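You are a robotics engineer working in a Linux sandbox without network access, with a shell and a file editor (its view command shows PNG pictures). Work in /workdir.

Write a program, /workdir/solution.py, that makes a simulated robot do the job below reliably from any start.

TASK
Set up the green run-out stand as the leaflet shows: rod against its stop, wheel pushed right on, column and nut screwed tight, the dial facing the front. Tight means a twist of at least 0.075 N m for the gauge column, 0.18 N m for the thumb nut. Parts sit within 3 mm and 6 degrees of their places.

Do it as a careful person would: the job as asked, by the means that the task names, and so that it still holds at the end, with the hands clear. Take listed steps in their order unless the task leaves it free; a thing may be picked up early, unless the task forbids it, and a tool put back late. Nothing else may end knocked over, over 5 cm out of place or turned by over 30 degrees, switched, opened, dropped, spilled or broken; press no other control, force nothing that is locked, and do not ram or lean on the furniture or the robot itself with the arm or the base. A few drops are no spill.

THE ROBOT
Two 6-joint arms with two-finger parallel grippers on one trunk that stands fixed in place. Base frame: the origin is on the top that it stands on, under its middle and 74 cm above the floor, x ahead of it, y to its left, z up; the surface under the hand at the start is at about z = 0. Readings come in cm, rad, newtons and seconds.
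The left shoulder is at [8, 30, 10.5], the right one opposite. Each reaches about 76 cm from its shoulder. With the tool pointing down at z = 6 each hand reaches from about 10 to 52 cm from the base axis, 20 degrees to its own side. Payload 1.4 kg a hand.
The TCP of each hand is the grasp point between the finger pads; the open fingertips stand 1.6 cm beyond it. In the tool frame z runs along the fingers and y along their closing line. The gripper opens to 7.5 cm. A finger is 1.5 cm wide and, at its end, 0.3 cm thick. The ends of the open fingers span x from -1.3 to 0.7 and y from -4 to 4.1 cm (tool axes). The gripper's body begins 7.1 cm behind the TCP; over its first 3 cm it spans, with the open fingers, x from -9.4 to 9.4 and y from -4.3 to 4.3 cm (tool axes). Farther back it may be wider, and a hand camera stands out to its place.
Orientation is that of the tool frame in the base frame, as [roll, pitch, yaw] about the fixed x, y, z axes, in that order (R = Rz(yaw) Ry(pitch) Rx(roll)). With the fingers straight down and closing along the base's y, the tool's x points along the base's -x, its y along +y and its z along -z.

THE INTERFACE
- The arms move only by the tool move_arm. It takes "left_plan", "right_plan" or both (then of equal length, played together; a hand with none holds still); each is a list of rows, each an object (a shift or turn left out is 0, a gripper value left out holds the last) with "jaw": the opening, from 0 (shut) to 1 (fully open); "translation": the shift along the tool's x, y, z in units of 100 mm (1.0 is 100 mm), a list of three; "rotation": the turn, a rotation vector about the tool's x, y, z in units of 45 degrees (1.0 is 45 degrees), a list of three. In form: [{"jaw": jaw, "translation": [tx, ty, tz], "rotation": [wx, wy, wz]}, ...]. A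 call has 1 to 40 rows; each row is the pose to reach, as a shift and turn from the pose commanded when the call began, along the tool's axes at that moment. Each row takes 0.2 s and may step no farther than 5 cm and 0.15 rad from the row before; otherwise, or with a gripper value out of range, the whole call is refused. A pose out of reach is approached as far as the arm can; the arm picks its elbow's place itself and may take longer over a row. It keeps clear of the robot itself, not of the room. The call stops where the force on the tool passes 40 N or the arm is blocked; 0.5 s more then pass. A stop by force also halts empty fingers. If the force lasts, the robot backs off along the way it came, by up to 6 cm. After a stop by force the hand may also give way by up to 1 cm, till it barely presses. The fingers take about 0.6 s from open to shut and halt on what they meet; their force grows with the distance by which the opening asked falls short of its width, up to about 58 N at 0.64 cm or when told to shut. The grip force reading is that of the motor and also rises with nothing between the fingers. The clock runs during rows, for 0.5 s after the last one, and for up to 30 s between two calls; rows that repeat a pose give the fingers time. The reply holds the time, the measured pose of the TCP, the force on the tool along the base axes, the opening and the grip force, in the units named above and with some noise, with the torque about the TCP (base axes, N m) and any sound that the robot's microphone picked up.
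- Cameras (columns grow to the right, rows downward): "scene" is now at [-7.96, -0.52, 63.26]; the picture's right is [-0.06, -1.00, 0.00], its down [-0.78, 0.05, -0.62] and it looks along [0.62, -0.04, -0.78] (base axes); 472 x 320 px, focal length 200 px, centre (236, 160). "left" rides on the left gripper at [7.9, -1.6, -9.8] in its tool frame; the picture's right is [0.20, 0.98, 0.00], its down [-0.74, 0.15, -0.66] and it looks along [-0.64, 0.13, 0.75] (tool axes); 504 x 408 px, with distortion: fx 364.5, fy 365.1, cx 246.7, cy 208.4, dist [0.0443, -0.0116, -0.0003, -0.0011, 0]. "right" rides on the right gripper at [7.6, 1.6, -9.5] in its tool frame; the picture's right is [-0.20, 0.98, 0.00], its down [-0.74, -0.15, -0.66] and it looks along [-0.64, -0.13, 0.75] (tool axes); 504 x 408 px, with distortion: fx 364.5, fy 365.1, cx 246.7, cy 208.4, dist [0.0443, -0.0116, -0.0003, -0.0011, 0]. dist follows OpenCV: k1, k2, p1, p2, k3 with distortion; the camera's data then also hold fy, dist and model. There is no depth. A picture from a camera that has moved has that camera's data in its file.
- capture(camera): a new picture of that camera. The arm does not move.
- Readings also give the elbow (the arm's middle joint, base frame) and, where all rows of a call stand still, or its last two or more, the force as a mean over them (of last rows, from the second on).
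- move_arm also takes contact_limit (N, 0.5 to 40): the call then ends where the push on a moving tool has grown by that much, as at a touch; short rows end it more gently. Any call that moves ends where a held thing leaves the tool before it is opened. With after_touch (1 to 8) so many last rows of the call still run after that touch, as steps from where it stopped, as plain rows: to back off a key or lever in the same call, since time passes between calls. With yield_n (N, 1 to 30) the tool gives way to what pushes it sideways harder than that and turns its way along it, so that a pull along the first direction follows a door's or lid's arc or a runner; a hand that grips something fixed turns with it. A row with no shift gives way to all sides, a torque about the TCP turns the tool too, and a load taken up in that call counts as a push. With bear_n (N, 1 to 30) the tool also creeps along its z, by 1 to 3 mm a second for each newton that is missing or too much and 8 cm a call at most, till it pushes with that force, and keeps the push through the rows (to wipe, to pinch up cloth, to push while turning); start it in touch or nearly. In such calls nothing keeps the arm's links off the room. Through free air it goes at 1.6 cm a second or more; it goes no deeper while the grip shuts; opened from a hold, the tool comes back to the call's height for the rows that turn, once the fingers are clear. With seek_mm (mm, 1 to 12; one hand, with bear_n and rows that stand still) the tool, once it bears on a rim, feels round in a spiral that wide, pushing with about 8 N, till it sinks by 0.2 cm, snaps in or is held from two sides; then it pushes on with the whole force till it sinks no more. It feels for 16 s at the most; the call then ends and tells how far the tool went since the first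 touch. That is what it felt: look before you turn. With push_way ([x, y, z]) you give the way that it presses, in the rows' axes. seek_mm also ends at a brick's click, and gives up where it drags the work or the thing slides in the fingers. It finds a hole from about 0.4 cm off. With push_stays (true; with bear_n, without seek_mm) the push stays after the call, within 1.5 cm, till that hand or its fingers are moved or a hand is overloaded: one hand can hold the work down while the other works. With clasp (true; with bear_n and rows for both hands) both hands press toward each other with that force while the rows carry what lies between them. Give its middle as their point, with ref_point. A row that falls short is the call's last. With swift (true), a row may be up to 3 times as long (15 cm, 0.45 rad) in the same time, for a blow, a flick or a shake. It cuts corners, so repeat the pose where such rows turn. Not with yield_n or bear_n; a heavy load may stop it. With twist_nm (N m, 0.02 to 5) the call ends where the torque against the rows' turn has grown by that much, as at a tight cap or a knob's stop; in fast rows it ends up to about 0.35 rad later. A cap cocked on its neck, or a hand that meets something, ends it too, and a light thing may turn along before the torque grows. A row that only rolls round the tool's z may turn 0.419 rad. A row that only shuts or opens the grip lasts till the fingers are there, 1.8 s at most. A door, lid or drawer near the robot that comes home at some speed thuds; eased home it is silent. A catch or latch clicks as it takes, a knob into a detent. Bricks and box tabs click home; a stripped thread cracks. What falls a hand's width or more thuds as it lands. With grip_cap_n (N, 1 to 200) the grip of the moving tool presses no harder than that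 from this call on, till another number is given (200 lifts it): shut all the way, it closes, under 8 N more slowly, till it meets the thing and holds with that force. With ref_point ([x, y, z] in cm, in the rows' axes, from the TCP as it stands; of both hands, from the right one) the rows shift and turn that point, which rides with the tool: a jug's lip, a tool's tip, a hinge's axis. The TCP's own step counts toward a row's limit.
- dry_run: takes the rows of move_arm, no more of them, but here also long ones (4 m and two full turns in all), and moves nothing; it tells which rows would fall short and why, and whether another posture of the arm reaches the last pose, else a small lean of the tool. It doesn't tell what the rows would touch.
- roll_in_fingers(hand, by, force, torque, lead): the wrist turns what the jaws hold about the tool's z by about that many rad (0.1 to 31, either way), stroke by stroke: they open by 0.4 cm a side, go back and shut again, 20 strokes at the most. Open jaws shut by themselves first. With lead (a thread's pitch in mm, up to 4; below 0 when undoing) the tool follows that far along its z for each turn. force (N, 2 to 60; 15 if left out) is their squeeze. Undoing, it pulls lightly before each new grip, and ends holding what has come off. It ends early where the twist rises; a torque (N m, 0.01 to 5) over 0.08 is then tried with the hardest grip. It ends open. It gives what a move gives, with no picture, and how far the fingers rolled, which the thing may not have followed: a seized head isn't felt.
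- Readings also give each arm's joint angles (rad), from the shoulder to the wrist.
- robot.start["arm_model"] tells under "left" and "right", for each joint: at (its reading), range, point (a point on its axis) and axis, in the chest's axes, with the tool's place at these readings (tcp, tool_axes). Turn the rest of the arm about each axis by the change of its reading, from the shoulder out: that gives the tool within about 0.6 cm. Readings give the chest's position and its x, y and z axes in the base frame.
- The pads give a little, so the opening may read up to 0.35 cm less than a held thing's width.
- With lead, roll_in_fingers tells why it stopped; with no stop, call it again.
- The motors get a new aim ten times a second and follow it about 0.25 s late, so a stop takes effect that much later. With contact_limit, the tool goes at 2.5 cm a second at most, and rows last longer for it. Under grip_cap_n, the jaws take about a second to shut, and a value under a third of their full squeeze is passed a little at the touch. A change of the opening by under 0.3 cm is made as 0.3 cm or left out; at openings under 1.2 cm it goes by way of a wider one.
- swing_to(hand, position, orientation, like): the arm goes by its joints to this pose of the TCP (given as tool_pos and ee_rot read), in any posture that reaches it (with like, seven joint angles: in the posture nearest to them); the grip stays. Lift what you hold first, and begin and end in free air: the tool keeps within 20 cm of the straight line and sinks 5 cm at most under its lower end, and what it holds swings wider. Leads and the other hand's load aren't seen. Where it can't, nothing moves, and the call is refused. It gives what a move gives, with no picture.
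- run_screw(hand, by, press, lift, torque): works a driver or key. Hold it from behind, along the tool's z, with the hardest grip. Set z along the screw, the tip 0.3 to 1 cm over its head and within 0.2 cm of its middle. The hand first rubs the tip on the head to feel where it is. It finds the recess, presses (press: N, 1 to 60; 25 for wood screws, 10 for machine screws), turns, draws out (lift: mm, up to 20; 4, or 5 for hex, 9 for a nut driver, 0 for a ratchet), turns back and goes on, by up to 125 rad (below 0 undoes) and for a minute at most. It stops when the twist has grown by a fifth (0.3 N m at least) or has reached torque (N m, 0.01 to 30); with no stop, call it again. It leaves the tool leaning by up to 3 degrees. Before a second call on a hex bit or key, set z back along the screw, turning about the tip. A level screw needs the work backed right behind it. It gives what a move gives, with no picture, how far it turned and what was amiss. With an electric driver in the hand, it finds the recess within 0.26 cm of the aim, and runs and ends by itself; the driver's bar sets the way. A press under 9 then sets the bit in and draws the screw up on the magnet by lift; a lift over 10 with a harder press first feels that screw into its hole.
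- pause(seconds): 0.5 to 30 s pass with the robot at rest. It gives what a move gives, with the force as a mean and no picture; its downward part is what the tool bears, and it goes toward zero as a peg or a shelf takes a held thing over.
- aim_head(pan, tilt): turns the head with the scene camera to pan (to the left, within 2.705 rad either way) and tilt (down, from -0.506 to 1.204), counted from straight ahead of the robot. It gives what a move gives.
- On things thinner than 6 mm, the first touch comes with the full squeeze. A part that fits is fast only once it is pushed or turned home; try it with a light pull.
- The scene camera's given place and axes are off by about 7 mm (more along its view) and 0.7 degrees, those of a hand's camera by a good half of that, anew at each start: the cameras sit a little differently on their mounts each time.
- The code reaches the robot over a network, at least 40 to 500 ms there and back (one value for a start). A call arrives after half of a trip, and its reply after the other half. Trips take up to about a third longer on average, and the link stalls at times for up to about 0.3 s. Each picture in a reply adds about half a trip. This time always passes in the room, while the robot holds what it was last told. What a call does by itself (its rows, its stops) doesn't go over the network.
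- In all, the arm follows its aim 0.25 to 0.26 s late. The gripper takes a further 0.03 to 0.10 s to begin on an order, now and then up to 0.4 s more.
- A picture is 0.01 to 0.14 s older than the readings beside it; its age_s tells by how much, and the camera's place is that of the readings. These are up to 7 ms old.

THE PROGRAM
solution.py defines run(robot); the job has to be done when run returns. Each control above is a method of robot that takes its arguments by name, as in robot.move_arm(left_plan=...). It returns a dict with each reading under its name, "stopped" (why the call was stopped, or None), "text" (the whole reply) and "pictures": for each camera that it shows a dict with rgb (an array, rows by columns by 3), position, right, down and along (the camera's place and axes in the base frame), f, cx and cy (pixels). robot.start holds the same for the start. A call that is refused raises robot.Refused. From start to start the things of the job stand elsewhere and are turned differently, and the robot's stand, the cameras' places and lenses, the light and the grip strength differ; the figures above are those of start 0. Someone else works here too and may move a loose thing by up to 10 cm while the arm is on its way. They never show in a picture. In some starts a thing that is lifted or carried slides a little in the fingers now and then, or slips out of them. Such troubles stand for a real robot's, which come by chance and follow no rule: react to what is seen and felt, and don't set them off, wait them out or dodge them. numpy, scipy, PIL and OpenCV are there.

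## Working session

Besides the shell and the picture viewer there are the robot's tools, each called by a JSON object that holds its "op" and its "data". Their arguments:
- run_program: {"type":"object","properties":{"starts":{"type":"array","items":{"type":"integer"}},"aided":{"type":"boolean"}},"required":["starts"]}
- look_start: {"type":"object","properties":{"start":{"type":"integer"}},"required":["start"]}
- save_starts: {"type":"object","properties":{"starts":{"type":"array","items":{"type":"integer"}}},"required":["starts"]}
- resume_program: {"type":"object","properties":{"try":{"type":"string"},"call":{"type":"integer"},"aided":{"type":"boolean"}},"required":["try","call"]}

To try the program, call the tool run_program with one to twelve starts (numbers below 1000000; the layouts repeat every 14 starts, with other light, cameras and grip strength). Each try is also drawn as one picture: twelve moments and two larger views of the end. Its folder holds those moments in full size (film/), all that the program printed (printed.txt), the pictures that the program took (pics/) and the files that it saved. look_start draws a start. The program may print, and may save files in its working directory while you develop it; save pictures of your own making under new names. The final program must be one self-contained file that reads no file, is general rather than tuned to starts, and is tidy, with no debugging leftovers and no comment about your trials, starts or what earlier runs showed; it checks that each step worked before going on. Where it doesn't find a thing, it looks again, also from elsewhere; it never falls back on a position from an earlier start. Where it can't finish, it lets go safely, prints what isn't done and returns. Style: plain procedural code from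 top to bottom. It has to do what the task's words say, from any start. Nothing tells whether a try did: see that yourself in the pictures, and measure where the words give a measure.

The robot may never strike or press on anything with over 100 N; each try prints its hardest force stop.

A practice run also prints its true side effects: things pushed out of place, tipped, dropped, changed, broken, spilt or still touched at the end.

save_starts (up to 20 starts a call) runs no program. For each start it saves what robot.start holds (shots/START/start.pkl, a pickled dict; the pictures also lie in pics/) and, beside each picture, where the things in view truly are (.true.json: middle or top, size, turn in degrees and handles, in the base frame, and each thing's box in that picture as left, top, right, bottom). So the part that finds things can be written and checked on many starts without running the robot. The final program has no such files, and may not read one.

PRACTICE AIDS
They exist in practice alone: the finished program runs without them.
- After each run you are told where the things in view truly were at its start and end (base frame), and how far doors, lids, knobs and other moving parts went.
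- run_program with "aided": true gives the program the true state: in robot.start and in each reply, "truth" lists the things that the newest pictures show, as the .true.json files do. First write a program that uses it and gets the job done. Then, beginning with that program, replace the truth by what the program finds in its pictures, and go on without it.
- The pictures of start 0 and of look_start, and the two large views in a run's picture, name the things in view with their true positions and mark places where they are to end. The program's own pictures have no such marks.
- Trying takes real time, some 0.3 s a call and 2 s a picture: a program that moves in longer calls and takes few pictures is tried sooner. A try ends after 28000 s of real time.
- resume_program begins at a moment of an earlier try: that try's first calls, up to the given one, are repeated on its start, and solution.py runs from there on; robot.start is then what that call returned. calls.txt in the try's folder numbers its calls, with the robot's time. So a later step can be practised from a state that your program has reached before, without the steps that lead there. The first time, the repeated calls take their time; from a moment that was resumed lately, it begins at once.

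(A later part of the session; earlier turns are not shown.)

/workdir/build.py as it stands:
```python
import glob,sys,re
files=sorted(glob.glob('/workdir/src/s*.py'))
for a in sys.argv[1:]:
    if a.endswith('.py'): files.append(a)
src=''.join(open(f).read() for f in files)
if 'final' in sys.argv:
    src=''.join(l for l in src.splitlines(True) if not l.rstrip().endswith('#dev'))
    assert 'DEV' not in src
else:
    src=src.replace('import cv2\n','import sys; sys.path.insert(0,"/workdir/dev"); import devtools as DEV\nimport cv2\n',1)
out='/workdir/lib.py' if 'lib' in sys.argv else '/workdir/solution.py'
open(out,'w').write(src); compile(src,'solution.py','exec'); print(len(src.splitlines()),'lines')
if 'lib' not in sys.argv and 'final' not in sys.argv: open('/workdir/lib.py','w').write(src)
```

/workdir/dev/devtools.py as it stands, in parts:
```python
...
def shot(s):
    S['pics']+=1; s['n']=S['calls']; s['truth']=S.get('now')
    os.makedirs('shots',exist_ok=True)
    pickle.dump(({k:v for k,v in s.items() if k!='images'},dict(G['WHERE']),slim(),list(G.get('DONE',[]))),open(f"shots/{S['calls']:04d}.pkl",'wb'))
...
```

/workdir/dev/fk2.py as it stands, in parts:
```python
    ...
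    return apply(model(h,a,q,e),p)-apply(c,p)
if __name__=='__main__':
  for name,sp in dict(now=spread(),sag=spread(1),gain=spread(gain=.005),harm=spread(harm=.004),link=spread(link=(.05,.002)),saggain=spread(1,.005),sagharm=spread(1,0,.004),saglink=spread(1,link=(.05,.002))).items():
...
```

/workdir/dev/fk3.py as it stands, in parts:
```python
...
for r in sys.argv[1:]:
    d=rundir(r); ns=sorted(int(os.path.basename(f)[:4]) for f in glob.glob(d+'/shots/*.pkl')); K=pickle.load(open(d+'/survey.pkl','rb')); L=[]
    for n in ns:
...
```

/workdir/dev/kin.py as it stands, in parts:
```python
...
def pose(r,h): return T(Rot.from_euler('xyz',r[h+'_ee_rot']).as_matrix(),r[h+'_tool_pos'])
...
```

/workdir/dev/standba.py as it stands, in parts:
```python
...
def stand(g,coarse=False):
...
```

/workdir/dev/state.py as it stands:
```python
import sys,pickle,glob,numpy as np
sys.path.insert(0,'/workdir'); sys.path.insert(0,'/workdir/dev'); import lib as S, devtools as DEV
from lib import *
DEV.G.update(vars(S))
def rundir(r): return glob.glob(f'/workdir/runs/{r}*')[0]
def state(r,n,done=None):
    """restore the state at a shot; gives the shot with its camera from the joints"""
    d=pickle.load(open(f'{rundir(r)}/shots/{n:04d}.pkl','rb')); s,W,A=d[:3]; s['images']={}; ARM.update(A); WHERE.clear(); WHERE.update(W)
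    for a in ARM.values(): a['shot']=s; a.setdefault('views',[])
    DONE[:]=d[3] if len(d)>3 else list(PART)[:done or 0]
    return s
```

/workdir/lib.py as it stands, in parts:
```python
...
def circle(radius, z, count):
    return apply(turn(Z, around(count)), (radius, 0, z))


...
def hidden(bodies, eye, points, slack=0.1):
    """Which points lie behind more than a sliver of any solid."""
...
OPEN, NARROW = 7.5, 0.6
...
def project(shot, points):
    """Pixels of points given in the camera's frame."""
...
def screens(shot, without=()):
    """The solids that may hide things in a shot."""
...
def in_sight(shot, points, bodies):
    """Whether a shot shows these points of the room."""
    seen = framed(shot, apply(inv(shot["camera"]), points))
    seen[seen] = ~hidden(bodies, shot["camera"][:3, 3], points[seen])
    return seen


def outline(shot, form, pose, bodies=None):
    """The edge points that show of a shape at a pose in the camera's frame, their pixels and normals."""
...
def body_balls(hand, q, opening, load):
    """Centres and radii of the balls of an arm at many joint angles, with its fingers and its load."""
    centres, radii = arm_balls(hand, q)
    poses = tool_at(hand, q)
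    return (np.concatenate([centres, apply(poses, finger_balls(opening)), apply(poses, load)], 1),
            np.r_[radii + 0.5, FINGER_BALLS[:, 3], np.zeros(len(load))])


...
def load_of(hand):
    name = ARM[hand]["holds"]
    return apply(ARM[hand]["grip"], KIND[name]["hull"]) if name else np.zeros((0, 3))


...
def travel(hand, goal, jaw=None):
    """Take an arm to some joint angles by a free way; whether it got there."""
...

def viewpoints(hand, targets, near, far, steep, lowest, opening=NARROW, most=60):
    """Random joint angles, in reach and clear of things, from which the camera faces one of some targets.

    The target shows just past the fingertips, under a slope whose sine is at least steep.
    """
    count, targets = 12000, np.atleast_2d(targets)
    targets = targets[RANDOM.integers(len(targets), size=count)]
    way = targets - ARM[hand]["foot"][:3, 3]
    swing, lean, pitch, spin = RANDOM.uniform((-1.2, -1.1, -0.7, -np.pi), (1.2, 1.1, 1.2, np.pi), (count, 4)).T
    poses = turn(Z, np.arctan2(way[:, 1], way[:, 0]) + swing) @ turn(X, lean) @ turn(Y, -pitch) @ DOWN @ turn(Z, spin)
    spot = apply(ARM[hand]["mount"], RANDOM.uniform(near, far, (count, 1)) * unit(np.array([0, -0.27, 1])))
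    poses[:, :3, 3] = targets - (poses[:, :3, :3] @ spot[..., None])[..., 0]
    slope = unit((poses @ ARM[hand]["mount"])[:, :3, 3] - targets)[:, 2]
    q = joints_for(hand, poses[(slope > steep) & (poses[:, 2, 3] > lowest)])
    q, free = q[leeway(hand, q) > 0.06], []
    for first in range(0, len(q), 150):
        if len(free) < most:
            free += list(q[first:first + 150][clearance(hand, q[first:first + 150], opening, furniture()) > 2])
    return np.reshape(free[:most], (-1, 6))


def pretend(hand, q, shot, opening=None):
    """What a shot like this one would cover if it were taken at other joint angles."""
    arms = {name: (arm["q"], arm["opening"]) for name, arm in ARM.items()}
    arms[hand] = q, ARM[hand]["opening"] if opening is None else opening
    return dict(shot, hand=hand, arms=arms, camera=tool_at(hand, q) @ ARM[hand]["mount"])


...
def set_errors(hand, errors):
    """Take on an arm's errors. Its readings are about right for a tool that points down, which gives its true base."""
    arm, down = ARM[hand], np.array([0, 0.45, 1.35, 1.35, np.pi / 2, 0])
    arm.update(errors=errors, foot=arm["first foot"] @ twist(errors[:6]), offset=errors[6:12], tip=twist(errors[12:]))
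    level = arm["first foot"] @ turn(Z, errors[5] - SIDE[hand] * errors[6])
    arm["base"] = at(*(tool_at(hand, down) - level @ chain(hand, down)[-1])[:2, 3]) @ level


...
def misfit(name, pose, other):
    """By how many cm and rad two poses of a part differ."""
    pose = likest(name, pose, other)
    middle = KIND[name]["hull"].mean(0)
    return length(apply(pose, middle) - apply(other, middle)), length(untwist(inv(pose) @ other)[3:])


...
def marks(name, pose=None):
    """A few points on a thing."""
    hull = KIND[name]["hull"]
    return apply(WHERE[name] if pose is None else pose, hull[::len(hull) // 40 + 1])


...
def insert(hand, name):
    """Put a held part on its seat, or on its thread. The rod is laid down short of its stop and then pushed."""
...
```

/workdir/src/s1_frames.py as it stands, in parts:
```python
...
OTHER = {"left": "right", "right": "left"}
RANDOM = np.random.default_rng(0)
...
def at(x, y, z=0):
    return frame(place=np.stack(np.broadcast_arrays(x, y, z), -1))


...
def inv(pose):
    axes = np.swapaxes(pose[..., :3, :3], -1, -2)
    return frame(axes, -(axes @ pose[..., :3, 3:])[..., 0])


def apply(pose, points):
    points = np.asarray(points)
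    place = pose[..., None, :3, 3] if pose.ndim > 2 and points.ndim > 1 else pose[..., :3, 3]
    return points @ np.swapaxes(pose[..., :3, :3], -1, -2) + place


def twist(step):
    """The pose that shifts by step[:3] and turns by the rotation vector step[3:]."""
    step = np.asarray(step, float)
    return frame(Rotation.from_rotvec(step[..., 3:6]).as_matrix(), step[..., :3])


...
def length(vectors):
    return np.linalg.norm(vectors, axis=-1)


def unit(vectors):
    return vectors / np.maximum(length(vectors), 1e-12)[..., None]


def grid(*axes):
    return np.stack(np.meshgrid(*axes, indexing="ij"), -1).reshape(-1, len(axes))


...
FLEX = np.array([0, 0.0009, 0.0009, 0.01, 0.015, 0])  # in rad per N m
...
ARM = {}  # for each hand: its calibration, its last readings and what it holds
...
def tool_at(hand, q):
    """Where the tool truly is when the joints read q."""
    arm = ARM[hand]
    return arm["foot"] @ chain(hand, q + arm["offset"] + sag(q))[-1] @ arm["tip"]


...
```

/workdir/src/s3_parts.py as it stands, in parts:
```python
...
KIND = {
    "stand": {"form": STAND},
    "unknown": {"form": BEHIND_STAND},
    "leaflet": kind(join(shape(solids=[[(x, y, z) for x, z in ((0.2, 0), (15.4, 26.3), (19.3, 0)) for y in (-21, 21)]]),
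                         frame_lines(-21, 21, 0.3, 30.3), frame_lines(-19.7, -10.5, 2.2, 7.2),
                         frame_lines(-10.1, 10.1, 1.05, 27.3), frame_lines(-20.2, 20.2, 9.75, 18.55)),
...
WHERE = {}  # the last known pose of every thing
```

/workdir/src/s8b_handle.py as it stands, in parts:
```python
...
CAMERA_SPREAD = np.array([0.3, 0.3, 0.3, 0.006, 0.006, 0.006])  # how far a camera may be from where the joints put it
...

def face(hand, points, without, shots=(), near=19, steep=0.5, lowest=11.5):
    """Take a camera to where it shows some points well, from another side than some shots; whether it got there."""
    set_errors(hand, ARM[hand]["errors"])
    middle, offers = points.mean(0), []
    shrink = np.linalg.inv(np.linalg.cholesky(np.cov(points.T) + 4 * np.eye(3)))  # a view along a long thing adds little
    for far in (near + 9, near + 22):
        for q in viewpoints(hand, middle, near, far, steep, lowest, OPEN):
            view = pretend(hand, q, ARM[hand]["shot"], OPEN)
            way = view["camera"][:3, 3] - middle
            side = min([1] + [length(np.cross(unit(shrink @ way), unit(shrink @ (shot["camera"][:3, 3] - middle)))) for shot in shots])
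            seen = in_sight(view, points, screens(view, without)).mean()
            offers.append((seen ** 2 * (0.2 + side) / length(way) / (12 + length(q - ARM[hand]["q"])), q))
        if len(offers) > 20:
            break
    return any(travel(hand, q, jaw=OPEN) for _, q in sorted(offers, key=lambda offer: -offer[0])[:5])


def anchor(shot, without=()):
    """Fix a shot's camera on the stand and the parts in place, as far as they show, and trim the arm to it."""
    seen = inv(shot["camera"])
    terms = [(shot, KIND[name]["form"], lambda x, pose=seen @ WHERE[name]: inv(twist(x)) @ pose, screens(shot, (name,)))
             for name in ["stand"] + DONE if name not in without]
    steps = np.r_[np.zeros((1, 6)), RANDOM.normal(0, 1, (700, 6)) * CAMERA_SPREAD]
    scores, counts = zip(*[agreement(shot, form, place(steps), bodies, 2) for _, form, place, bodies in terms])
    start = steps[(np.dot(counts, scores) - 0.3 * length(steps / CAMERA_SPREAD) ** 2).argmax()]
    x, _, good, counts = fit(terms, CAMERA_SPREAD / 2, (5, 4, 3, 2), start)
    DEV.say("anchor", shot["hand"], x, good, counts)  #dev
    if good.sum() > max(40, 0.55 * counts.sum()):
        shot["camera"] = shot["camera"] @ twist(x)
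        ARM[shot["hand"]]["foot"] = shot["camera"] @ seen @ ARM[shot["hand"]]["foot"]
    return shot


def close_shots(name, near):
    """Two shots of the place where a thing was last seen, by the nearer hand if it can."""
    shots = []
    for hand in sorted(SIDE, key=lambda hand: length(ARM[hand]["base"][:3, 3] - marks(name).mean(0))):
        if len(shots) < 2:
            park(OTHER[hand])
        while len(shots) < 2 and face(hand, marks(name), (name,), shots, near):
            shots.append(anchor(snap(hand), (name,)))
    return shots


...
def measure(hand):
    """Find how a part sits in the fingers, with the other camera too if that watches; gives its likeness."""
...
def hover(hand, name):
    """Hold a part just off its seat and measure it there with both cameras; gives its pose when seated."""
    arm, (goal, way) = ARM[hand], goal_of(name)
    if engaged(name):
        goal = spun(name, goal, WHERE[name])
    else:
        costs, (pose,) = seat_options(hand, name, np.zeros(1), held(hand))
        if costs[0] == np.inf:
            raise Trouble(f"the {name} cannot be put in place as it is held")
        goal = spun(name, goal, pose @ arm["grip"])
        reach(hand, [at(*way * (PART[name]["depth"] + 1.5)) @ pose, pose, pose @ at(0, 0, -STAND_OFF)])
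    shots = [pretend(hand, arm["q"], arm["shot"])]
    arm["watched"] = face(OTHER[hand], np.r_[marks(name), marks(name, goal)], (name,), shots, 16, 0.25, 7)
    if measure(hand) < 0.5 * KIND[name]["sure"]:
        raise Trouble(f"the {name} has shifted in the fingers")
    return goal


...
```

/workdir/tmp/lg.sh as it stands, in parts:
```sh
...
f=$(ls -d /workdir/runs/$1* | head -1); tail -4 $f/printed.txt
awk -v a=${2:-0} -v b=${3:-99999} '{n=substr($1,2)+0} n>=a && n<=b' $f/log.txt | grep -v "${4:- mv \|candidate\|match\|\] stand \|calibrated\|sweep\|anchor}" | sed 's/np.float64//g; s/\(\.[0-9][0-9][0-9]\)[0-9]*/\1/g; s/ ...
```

```bash
cd /workdir; cat > tmp/t.py <<'E'
import sys; sys.path.insert(0,'/workdir/dev')
from state import *
s=state('032_start4',224); h='right'; n='rod'
pts=marks(n); mid=pts.mean(0)
c0=S.clearance; Q=[]
def cl(hand,q,*a,**k):
    r=c0(hand,q,*a,**k); Q.extend(zip(r,q)); return r
S.clearance=cl
viewpoints(h,mid,16,38,.25,7,OPEN); Q.sort(key=lambda x:-x[0])
C,R=body_balls('left',ARM['left']['q'][None],1.2,load_of('left')[::4]); print(C[0][:35].round(0).tolist())
for r,q in Q[:3]+Q[300:302]:
    c,rr=body_balls(h,q[None],OPEN,np.zeros((0,3))); d=length(c[0][:,None]-C[0])-rr[:,None]-R; i,j=np.unravel_index(d.argmin(),d.shape); print(r,q,tool_at(h,q)[:3,3],i,j,c[0,i],C[0,j],d.min())
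E
python tmp/t.py
```

```text
[[-24.0, 54.0, 2.0], [-24.0, 53.0, 10.0], [-23.0, 48.0, 13.0], [-22.0, 44.0, 17.0], [-21.0, 40.0, 20.0], [-20.0, 35.0, 23.0], [-19.0, 32.0, 26.0], [-18.0, 28.0, 31.0], [-17.0, 24.0, 30.0], [-16.0, 19.0, 29.0], [-15.0, 15.0, 28.0], [-14.0, 10.0, 27.0], [-14.0, 7.0, 27.0], [-13.0, 3.0, 25.0], [-12.0, 0.0, 22.0], [-13.0, 4.0, 20.0], [-10.0, 2.0, 18.0], [-8.0, 6.0, 16.0], [-8.0, 9.0, 15.0], [-8.0, 11.0, 14.0], [-11.0, -2.0, 13.0], [-9.0, -2.0, 15.0], [-7.0, -2.0, 17.0], [-5.0, -3.0, 19.0], [-10.0, 1.0, 12.0], [-8.0, 1.0, 14.0], [-7.0, 0.0, 16.0], [-5.0, 0.0, 18.0], [-9.0, 4.0, 12.0], [-8.0, 4.0, 14.0], [-6.0, 4.0, 16.0], [-4.0, 3.0, 17.0], [-7.0, 14.0, 11.0], [-5.0, 14.0, 13.0], [-8.0, 13.0, 12.0]]
-0.49577667969496453 [-0.409  0.06   1.848  1.435  0.865 -0.086] [-1.116 -4.879 15.26 ] 32 14 [-9.37  -6.143 26.506] [-12.062   0.476  22.08 ] 2.0554722130511163
-0.5407859758607656 [-0.378  0.136  1.832  1.42   0.895  0.119] [-0.015 -4.293 14.209] 33 14 [-7.389 -5.993 25.68 ] [-12.062   0.476  22.08 ] 2.4046062794902454
-0.9556267428088243 [-0.364  0.178  1.791  1.457  0.838 -0.295] [ 0.019 -4.693 13.849] 37 134 [-0.424 -6.498 10.098] [-0.292 -6.102  7.793] 2.189704304499438
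-4.845032256224299 [-0.84  -0.305  2.366  1.38   0.677  1.35 ] [-3.073 -5.916 15.384] 69 22 [-6.064 -3.427 16.624] [-7.315 -2.453 16.763] -1.3163702971552913
-4.850661692185289 [-0.672 -0.515  2.564  0.902  0.677  1.019] [-3.091 -3.223 11.891] 33 14 [-9.029 -1.278 24.131] [-12.062   0.476  22.08 ] -2.2902985253082306
```

```bash
cd /workdir; cat > tmp/p.py <<'E'
import sys,re; sys.path.insert(0,'tmp'); from sub import sub
sub('s5','''def viewpoints(hand, targets, near, far, steep, lowest, opening=NARROW, most=60):''','''def viewpoints(hand, targets, near, far, steep, lowest, opening=NARROW, askew=0.0, most=60):''')
sub('s5','''    The target shows just past the fingertips, under a slope whose sine is at least steep.''','''    The target shows within askew of the spot just past the fingertips, under a slope whose sine is at least steep.''')
sub('s5','''    spot = apply(ARM[hand]["mount"], RANDOM.uniform(near, far, (count, 1)) * unit(np.array([0, -0.27, 1])))''',
'''    sight = unit((0, -0.27, 1) + RANDOM.uniform(-askew, askew, (count, 3)) * (1, 0.5, 0))
    spot = apply(ARM[hand]["mount"], RANDOM.uniform(near, far, (count, 1)) * sight)''')
s=open('src/s8b_handle.py').read()
a=s.index('def face('); b=s.index('def anchor(')
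s=s[:a]+'''def insight(shot, name):
    """The share of a part that a shot shows, and the information that it would give on the part's pose."""
    bodies, seen, centre = screens(shot, (name,)), inv(shot["camera"]), at(*marks(name).mean(0))
    points, pixels, normals = outline(shot, KIND[name]["form"], seen @ WHERE[name], bodies)
    moved = project(shot, apply(seen @ centre @ twist(1e-4 * np.eye(6)) @ inv(centre) @ WHERE[name], points))
    rows = ((moved - pixels) * normals).sum(2) / 1e-4 * CAMERA_SPREAD[:, None]
    noise = np.linalg.inv(rows @ rows.T / 9 + 1e-3 * np.eye(6)) + np.eye(6) / 36
    return in_sight(shot, marks(name), bodies).mean(), np.linalg.inv(noise)


def face(hand, name, shots, near, steep=0.5, lowest=11.5):
    """Take a camera to where it adds most to what some shots tell of a part; whether it got there."""
    set_errors(hand, ARM[hand]["errors"])
    known, offers = np.eye(6) / 4 + sum(insight(shot, name)[1] for shot in shots), []
    near += 5 * (name == "rod")
    for far, askew in ((9, 0), (22, 0.2), (36, 0.4)):
        for q in viewpoints(hand, marks(name).mean(0), near, near + far, steep, lowest, OPEN, askew):
            share, information = insight(pretend(hand, q, ARM[hand]["shot"], OPEN), name)
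            if share > 0.25:
                worth = np.linalg.slogdet(known + information)[1] / 2 + 3 * share
                offers.append((worth - 0.12 * length(q - ARM[hand]["q"]), q))
        if len(offers) > 40:
            break
    return any(travel(hand, q, jaw=OPEN) for _, q in sorted(offers, key=lambda offer: -offer[0])[:5])


'''+s[b:]
open('src/s8b_handle.py','w').write(s)
sub('s8b','face(hand, marks(name), (name,), shots, near)','face(hand, name, shots, near)')
sub('s8b','face(OTHER[hand], np.r_[marks(name), marks(name, goal)], (name,), shots, 16, 0.25, 7)','face(OTHER[hand], name, shots, 17, 0.25, 7)')
E
python tmp/p.py; python build.py lib; cat > dev/fv.py <<'E'
# draw the views that face would choose
from state import *
import time,cv2
def draw(v,name):
    im=np.full((408,504,3),255,np.uint8); g=grid(np.arange(3,408,6),np.arange(3,504,6)); ways=np.c_[(g[:,1]-v['cx'])/v['f'],(g[:,0]-v['cy'])/v['f'],np.ones(len(g))]@v['camera'][:3,:3].T; eye=v['camera'][:3,3]
    hid=hidden(screens(v,tuple(WHERE)),eye,eye+ways*80).reshape(68,84); im[cv2.resize(hid.astype(np.uint8),(504,408),interpolation=0)>0]=190
    for k,M in WHERE.items():
        for p in outline(v,KIND[k]['form'],inv(v['camera'])@M,screens(v,(k,)))[1]: cv2.circle(im,tuple(int(x) for x in p),2,(0,0,255) if k==name else (0,120,0),-1)
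    return cv2.resize(im[::-1,::-1],None,fx=.6,fy=.6,interpolation=cv2.INTER_AREA)
ims=[]
def trav(h,q,jaw=None): ARM[h]['q']=q; ARM[h]['opening']=OPEN; return True
S.travel=trav
for a in sys.argv[1:]:
    r,n,name=a.split(','); s=state(r,int(n)); t=time.process_time(); hold=[h for h in ARM if ARM[h]['holds']]
    if hold:
        h=hold[0]; v=[pretend(h,ARM[h]['q'],s)]; ARM[OTHER[h]]['q']=np.array([0,-0.35,1.45,1.3,np.pi/2,0]); ok=face(OTHER[h],name,v,17,.25,7); v.append(pretend(OTHER[h],ARM[OTHER[h]]['q'],s))
    else:
        h=s['hand']; v=[]
        for i in range(2): ok=face(h,name,v,19); v.append(pretend(h,ARM[h]['q'],s))
    print(a,ok,round(time.process_time()-t,1),[round(insight(x,name)[0],2) for x in v],np.sqrt(np.diag(np.linalg.inv(np.eye(6)/4+sum(insight(x,name)[1] for x in v))))*CAMERA_SPREAD); ims+=[draw(x,name) for x in v]
while len(ims)%4: ims.append(ims[0]*0)
cv2.imwrite('/workdir/tmp/a.png',np.vstack([np.hstack(ims[i:i+4]) for i in range(0,len(ims),4)]))
E
cd dev; python fv.py 032_start4,224,rod 032_start1,308,rod 032_start1,650,nut 032_start5,238,rod 032_start1,296,rod 032_start1,382,wheel 032_start1,446,column 032_start3,849,dial
```

```text
1959 lines
032_start4,224,rod True 0.7 [np.float64(0.51), np.float64(0.94)] [0.05  0.057 0.049 0.002 0.012 0.002]
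032_start1,308,rod True 3.1 [np.float64(0.31), np.float64(0.86)] [0.049 0.109 0.053 0.003 0.012 0.003]
032_start1,650,nut True 1.2 [np.float64(0.8), np.float64(0.64)] [0.064 0.057 0.051 0.011 0.011 0.012]
032_start5,238,rod True 0.5 [np.float64(1.0), np.float64(0.94)] [0.044 0.053 0.078 0.004 0.012 0.002]
032_start1,296,rod True 0.6 [np.float64(1.0), np.float64(1.0)] [0.05  0.056 0.066 0.004 0.012 0.003]
032_start1,382,wheel True 3.0 [np.float64(0.92), np.float64(0.9)] [0.042 0.054 0.046 0.009 0.012 0.009]
032_start1,446,column True 2.9 [np.float64(0.89), np.float64(0.66)] [0.058 0.049 0.05  0.004 0.009 0.012]
032_start3,849,dial True 1.6 [np.float64(0.94), np.float64(0.94)] [0.043 0.045 0.04  0.004 0.005 0.008]
```

View /workdir/tmp/a.png

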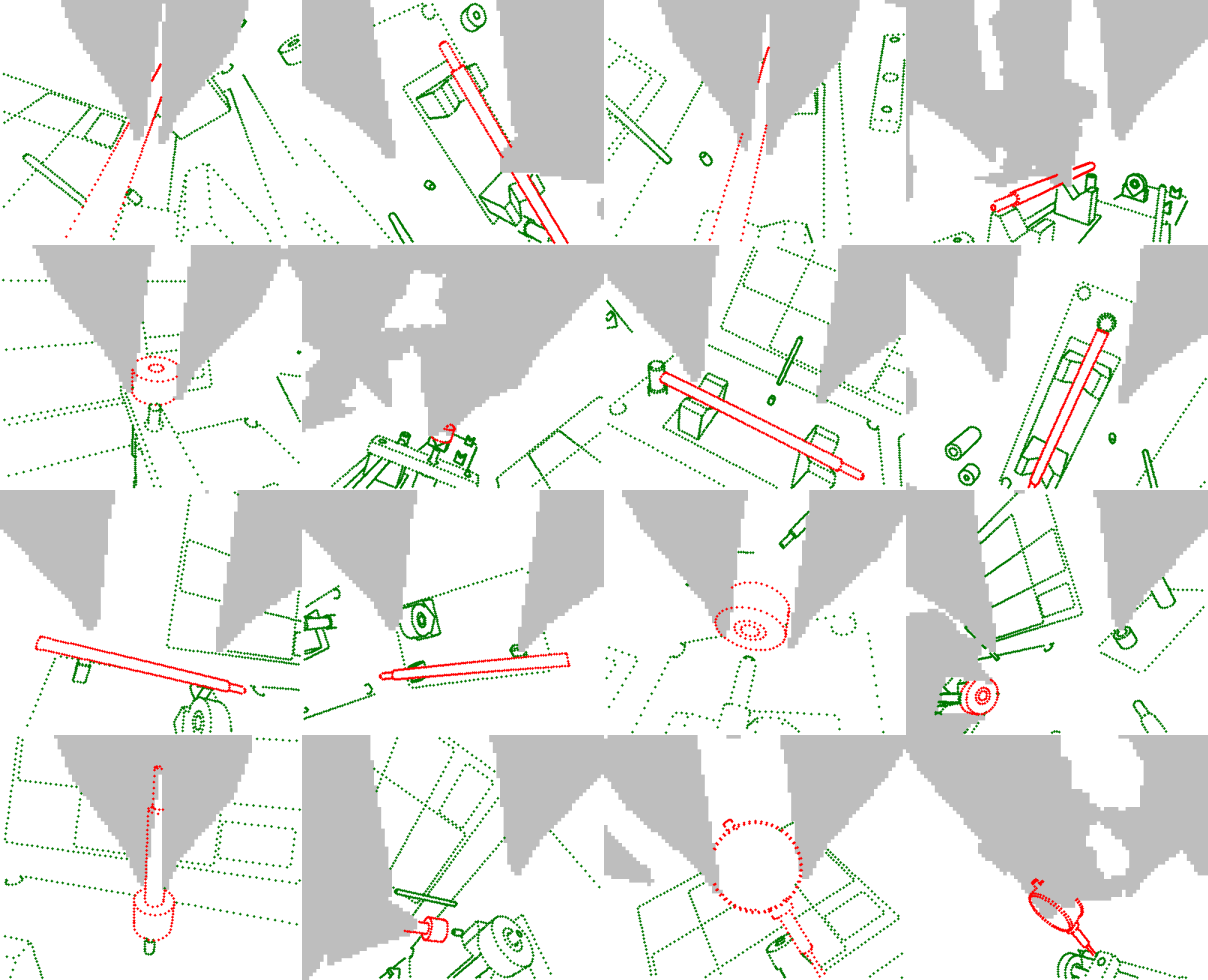

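```bash
cd /workdir; cat > tmp/p.py <<'E'
import sys,re; sys.path.insert(0,'tmp'); from sub import sub
s=open('src/s8b_handle.py').read()
a=s.index('def insight('); b=s.index('def face(')
s=s[:a]+'''def insight(shot, name):
    """The share of a part that a shot shows, and the information that it gives on its pose against the stand."""
    bodies, seen, centre = screens(shot, (name,)), inv(shot["camera"]), at(*marks(name).mean(0))
    noise = np.eye(6) / 100
    for each, known in ((name, 0.001), ("stand", 4)):
        points, pixels, normals = outline(shot, KIND[each]["form"], seen @ WHERE[each], bodies)
        moved = project(shot, apply(seen @ centre @ twist(1e-4 * np.eye(6)) @ inv(centre) @ WHERE[each], points))
        rows = ((moved - pixels) * normals).sum(2) / 1e-4 * CAMERA_SPREAD[:, None]
        noise = noise + np.linalg.inv(rows @ rows.T / 9 + known * np.eye(6))
    return in_sight(shot, marks(name), bodies).mean(), np.linalg.inv(noise)


'''+s[b:]
open('src/s8b_handle.py','w').write(s)
E
python tmp/p.py; python build.py lib; cd dev; python fv.py 032_start1,650,nut 032_start1,382,wheel 032_start1,446,column 032_start3,849,dial
cat > ms.py <<'E'
# offline test of measure on all logged events
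from state import *
import re,os,importlib
STANDAT={0:(30,-3.5),1:(30,6.5),2:(25,11.5),3:(30,-3.5),4:(30,-23.5),5:(30,11.5)}
def boxmid(n):
    p=KIND[n]['hull']; return (p.min(0)+p.max(0))/2
log=[]; DEV.say=lambda *a:log.append(a)
def events(r):
    L=open(rundir(r)+'/log.txt').read().split('\n'); return sorted({(int(l[1:].split()[0]),re.search(r'\] held ([a-z ]+) \[',l)[1]) for l in L if '] held ' in l})
def replay(r,n,name):
    d=rundir(r); s=state(r,n); h=[h for h in ARM if ARM[h]['holds']][0]; shots={s['hand']:s}
    if s['hand']!=h: shots[h]=state(r,n-1)
    S.snap=lambda hand:shots[hand]; log.clear(); before=WHERE[name].copy(); score=measure(h); return score,before,s,list(shots.values())
if __name__=='__main__':
  for r in sys.argv[1:]:
    for n,name in events(r):
        score,before,s,shots=replay(r,n,name); p=apply(WHERE[name],boxmid(name))
        T=[np.array(t['centre'])-(*STANDAT[int(r.split('start')[1])%14],0) for t in s['truth'] if DEV.SHORT.get(t['name'])==name.split()[-1]]; T=sorted(T,key=lambda t:length(t-p))
        print(r[-1],n,name.ljust(10),len(shots),round(score,2),'moved',np.round(misfit(name,before,WHERE[name]),2),'err',(p-T[0]).round(2) if T else None,[(round(float(a[2]),2),round(float(length(a[3][:3])),2)) for a in log if a[0]=='measure'])
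E
python ms.py 032_start1 032_start3 032_start4 032_start5
```

```text
1961 lines
032_start1,650,nut True 1.5 [np.float64(0.8), np.float64(0.72)] [0.067 0.061 0.053 0.011 0.011 0.012]
032_start1,382,wheel True 2.9 [np.float64(0.92), np.float64(0.9)] [0.041 0.048 0.048 0.009 0.012 0.009]
032_start1,446,column True 3.0 [np.float64(0.89), np.float64(0.63)] [0.056 0.042 0.052 0.005 0.009 0.012]
032_start3,849,dial True 1.7 [np.float64(0.94), np.float64(0.97)] [0.057 0.073 0.063 0.004 0.006 0.008]
1 110 vee        2 0.75 moved [0.03 0.01] err [0.02 0.07 0.03] [(0.75, 0.33), (0.69, 0.32)]
1 240 second vee 2 0.74 moved [0.3 0. ] err [ 0.02 -0.03 -0.04] [(0.34, 0.14), (0.74, 0.52)]
1 276 stop       2 0.54 moved [0.1  0.02] err [-0.04 -0.03 -0.  ] [(0.13, 0.32), (0.54, 0.84)]
1 309 rod        2 0.41 moved [0.48 0.02] err [-0.05  0.11 -0.46] [(0.41, 0.1), (0.39, 1.13)]
1 349 rod        2 0.66 moved [0.74 0.1 ] err [-0.22  1.02 -0.13] [(0.45, 0.15), (0.66, 0.85)]
1 382 wheel      1 0.55 moved [0.3  0.06] err [ 0.13 -0.08 -0.05] [(0.02, 0.03), (0.55, 0.54)]
1 417 column     1 0.27 moved [0.37 0.01] err [-0.29 -0.64  0.03] [(0.17, 0.13), (0.27, 0.44)]
1 447 column     2 0.5 moved [0.15 0.01] err [ 0.03  0.06 -0.02] [(0.24, 0.15), (0.5, 0.5)]
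1 567 sleeve     2 0.7 moved [0.44 0.01] err [-0.04  0.01 -0.06] [(0.33, 0.03), (0.7, 0.7)]
1 607 arm        2 0.71 moved [0.18 0.01] err [ 0.03 -0.02 -0.02] [(0.25, 0.11), (0.71, 0.49)]
1 651 nut        2 0.27 moved [0.48 0.03] err [-0.05 -0.04 -0.06] [(-0.02, 0.15), (0.27, 0.73)]
1 665 nut        2 0.29 moved [0.53 0.02] err [-0.41  0.12  0.16] [(0.26, 0.1), (0.29, 0.19)]
1 677 nut        2 0.28 moved [0.55 0.01] err [ 0.   -0.13  0.1 ] [(0.28, 0.25), (0.28, 0.34)]
1 689 nut        2 0.32 moved [0.59 0.02] err [-0.01 -0.1   0.09] [(0.29, 0.23), (0.32, 0.31)]
1 702 nut        2 0.31 moved [0.55 0.03] err [-0.06 -0.08  0.08] [(0.28, 0.09), (0.31, 0.25)]
3 118 vee        2 0.68 moved [0.13 0.01] err [ 0.    0.02 -0.06] [(0.68, 0.34), (0.67, 0.36)]
3 195 second vee 2 0.55 moved [0.28 0.02] err [ 0.04  0.01 -0.01] [(0.38, 0.35), (0.55, 0.48)]
3 230 stop       2 0.48 moved [0.12 0.07] err [ 0.04  0.08 -0.03] [(0.18, 0.32), (0.48, 0.71)]
3 264 rod        2 0.64 moved [0.55 0.01] err [-0.19  0.29 -0.22] [(0.64, 0.15), (0.64, 0.21)]
3 305 wheel      1 0.57 moved [0.4  0.03] err [ 0.05 -0.15 -0.13] [(0.02, 0.04), (0.57, 0.71)]
3 342 column     1 0.58 moved [0.08 0.02] err [ 0.01 -0.02 -0.11] [(0.24, 0.02), (0.58, 0.21)]
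3 368 column     1 0.42 moved [0.23 0.01] err [-0.01 -0.23  0.05] [(-0.01, 0.05), (0.42, 0.45)]
3 398 column     2 0.47 moved [0.16 0.01] err [ 0.01  0.03 -0.01] [(0.23, 0.2), (0.47, 0.44)]
3 525 sleeve     2 0.61 moved [0.22 0.02] err [ 0.01 -0.06 -0.06] [(0.2, 0.37), (0.61, 0.5)]
3 568 arm        1 0.58 moved [0.17 0.02] err [ 0.08 -0.11 -0.09] [(0.43, 0.18), (0.58, 0.21)]
3 595 arm        2 0.63 moved [0.17 0.01] err [-0.11 -0.02  0.01] [(0.45, 0.25), (0.63, 0.32)]
3 630 nut        2 0.39 moved [0.16 0.04] err [-0.07 -0.06 -0.03] [(0.07, 0.17), (0.39, 0.46)]
3 818 dial       1 0.3 moved [0.2  0.01] err [ 0.06 -0.22  0.04] [(0.17, 0.04), (0.3, 0.3)]
3 850 dial       2 0.38 moved [0.28 0.03] err [ 0.16  0.1  -0.08] [(0.34, 0.1), (0.38, 0.29)]
3 883 dial       2 0.43 moved [0.27 0.08] err [ 0.13  0.06 -0.12] [(0.39, 0.15), (0.43, 0.49)]
4 122 vee        2 0.74 moved [0.34 0.04] err [0.03 0.03 0.03] [(0.74, 0.29), (0.7, 0.3)]
4 157 second vee 2 0.74 moved [0.03 0.01] err [0.06 0.05 0.03] [(0.74, 0.24), (0.7, 0.24)]
4 189 stop       2 0.59 moved [0.08 0.01] err [0.01 0.02 0.  ] [(0.15, 0.2), (0.59, 0.34)]
4 224 rod        1 0.54 moved [1.21 0.04] err [-0.63 -0.49 -0.2 ] [(0.25, 0.07), (0.54, 1.36)]
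5 106 vee        2 0.59 moved [0.14 0.01] err [-0.05 -0.01  0.03] [(0.59, 0.25), (0.55, 0.26)]
5 148 second vee 2 0.64 moved [0.17 0.01] err [-0.    0.06 -0.  ] [(0.64, 0.32), (0.61, 0.32)]
5 181 stop       2 0.54 moved [0.25 0.01] err [ 0.03  0.01 -0.04] [(0.09, 0.27), (0.54, 0.91)]
5 220 rod        2 0.77 moved [0.23 0.02] err [-0.02 -0.04 -0.05] [(0.65, 0.06), (0.77, 0.35)]
```

```bash
cd /workdir/dev; cat > msv.py <<'E'
from ms import *
import cv2
if '032' in sys.argv[1]: S.FLEX[:]=0
ims=[]
for a in sys.argv[1:]:
    r,n,name=a.split(','); score,before,s,shots=replay(r,int(n),name); print(a,score,[x for x in log if x[0]=='measure'])
    for v in shots:
        sc=2.2; im=cv2.resize(v['rgb'][:,:,::-1],None,fx=sc,fy=sc,interpolation=cv2.INTER_CUBIC)
        for M,c in ((before,(255,120,0)),(WHERE[name],(0,0,255))):
            for p in outline(v,KIND[name]['form'],inv(v['camera'])@M,screens(v,(name,)))[1]: cv2.circle(im,tuple(int(x) for x in ((p+.5)*sc-.5)*8),9,c,-1,cv2.LINE_AA,3)
        u=project(v,apply(inv(v['camera']),marks(name).mean(0)))*sc; ims.append(cv2.getRectSubPix(im,(380,380),tuple(np.clip(u,190,(504*sc-190,408*sc-190)).round()+.5))[::-1,::-1])
while len(ims)%4: ims.append(ims[0]*0)
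cv2.imwrite('/workdir/tmp/a.png',np.vstack([np.hstack(ims[i:i+4]) for i in range(0,len(ims),4)]))
E
python msv.py 032_start1,417,column 032_start3,368,column 032_start1,651,nut 032_start3,630,nut 032_start3,850,dial 032_start1,349,rod 032_start3,264,rod| sed 's/np.float64//g; s/array//g' | cut -c1-330
```

```text
032_start1,417,column 0.4012187815798714 [('measure', 'column', (0.33324712031596415), ([ 0.011,  0.041,  0.01 , -0.004, -0.001,  0.005]), ([36]), ([72])), ('measure', 'column', (0.4012187815798714), ([ 0.032,  0.013,  0.152, -0.013,  0.001,  0.001]), ([46]), ([71]))]
032_start3,368,column 0.45572311130922233 [('measure', 'column', (0.45572311130922233), ([-0.052,  0.006, -0.045, -0.001,  0.002,  0.001]), ([58]), ([77])), ('measure', 'column', (0.39749845739620837), ([-0.077, -0.012, -0.012, -0.02 , -0.009, -0.01 ]), ([47]), ([77]))]
032_start1,651,nut 0.323926144249468 [('measure', 'nut', (0.2265988277231759), ([ 0.009,  0.019, -0.018, -0.002, -0.042,  0.   ]), ([21,  5]), ([48, 34])), ('measure', 'nut', (0.323926144249468), ([ 0.036, -0.012, -0.968,  0.009,  0.019, -0.004]), ([18, 12]), ([52, 19]))]
032_start3,630,nut 0.3913971084356308 [('measure', 'nut', (0.3388035580055001), ([ 0.048,  0.021, -0.05 , -0.001,  0.004, -0.   ]), ([20, 14]), ([52, 33])), ('measure', 'nut', (0.3913971084356308), ([ 0.058,  0.07 , -0.042, -0.02 ,  0.021,  0.011]), ([26, 10]), ([54, 34]))]
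032_start3,850,dial 0.44083559388493126 [('measure', 'dial', (0.44083559388493126), ([-0.005, -0.012,  0.06 , -0.001,  0.013,  0.004]), ([74, 99]), ([170, 205])), ('measure', 'dial', (0.39185300781506976), ([-0.078, -0.023,  0.078, -0.014,  0.028, -0.   ]), ([88, 82]), ([170, 207]))]
032_start1,349,rod 0.6001513246963123 [('measure', 'rod', (0.4518212329919846), ([ 0.045, -0.047, -0.021,  0.003,  0.009,  0.017]), ([26, 73]), ([ 70, 183])), ('measure', 'rod', (0.6001513246963123), ([ 1.088, -0.09 , -0.847, -0.013,  0.088,  0.022]), ([ 28, 123]), ([ 71, 168]))]
032_start3,264,rod 0.7105087317945638 [('measure', 'rod', (0.7105087317945638), ([0.008, 0.006, 0.25 , 0.   , 0.001, 0.002]), ([ 67, 143]), ([ 78, 192])), ('measure', 'rod', (0.6260218435810941), ([ 0.442, -0.08 ,  0.229, -0.014,  0.014,  0.024]), ([ 41, 136]), ([ 79, 194]))]
```

View /workdir/tmp/a.png

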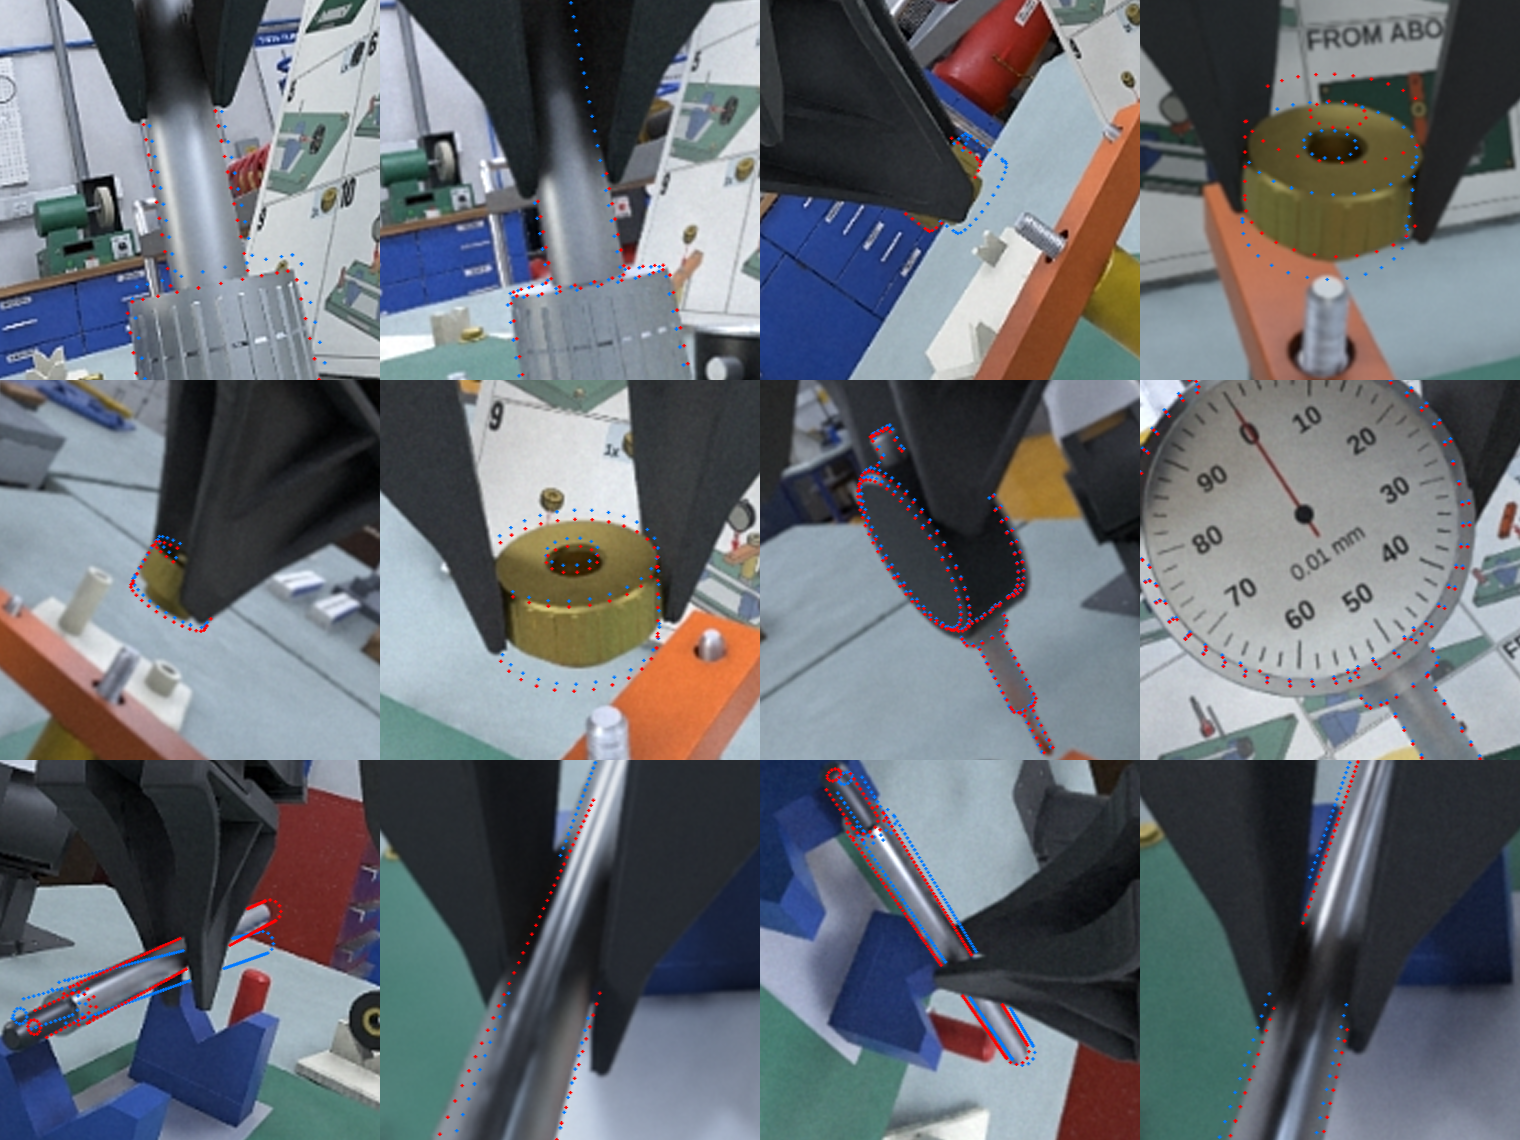

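```bash
cd /workdir/dev; cat > nutv.py <<'E'
from state import *
import cv2,os
name=sys.argv[1]; half=float(sys.argv[2]); C=[]
for r in sys.argv[3:]:
    d=rundir(r)
    for f in sorted(glob.glob(d+'/shots/*.pkl')):
        s=state(r,int(os.path.basename(f)[:4]))
        if name not in WHERE: continue
        p=marks(name).mean(0); w=s['camera'][:3,3]-p
        if length(w)<30 and in_sight(s,marks(name),screens(s,(name,))).mean()>.6: C.append((unit(w)[2]+length(w)/100,f,s,p))
C.sort(key=lambda c:c[0]); ims=[]
for _,f,s,p in C[:15]:
    l=apply(inv(s['camera']),p); u=project(s,l); up=project(s,apply(inv(s['camera']),p+Z*.1))-u; sc=150/(half*s['f']/length(l))
    M=cv2.getRotationMatrix2D(tuple(u),np.degrees(np.arctan2(up[0],-up[1])),sc); M[:,2]+=150-u
    im=cv2.warpAffine(s['rgb'][:,:,::-1],M,(300,300),flags=cv2.INTER_CUBIC); cv2.putText(im,f[-23:-15]+f[-8:-4],(3,14),0,.5,(0,0,255)); ims.append(im)
while len(ims)%5: ims.append(ims[0]*0)
cv2.imwrite('/workdir/tmp/a.png',np.vstack([np.hstack(ims[i:i+5]) for i in range(0,len(ims),5)]))
E
python nutv.py nut 2.5 032_start3 032_start1 031_start0 032_start5
```

```text
(no output)
```

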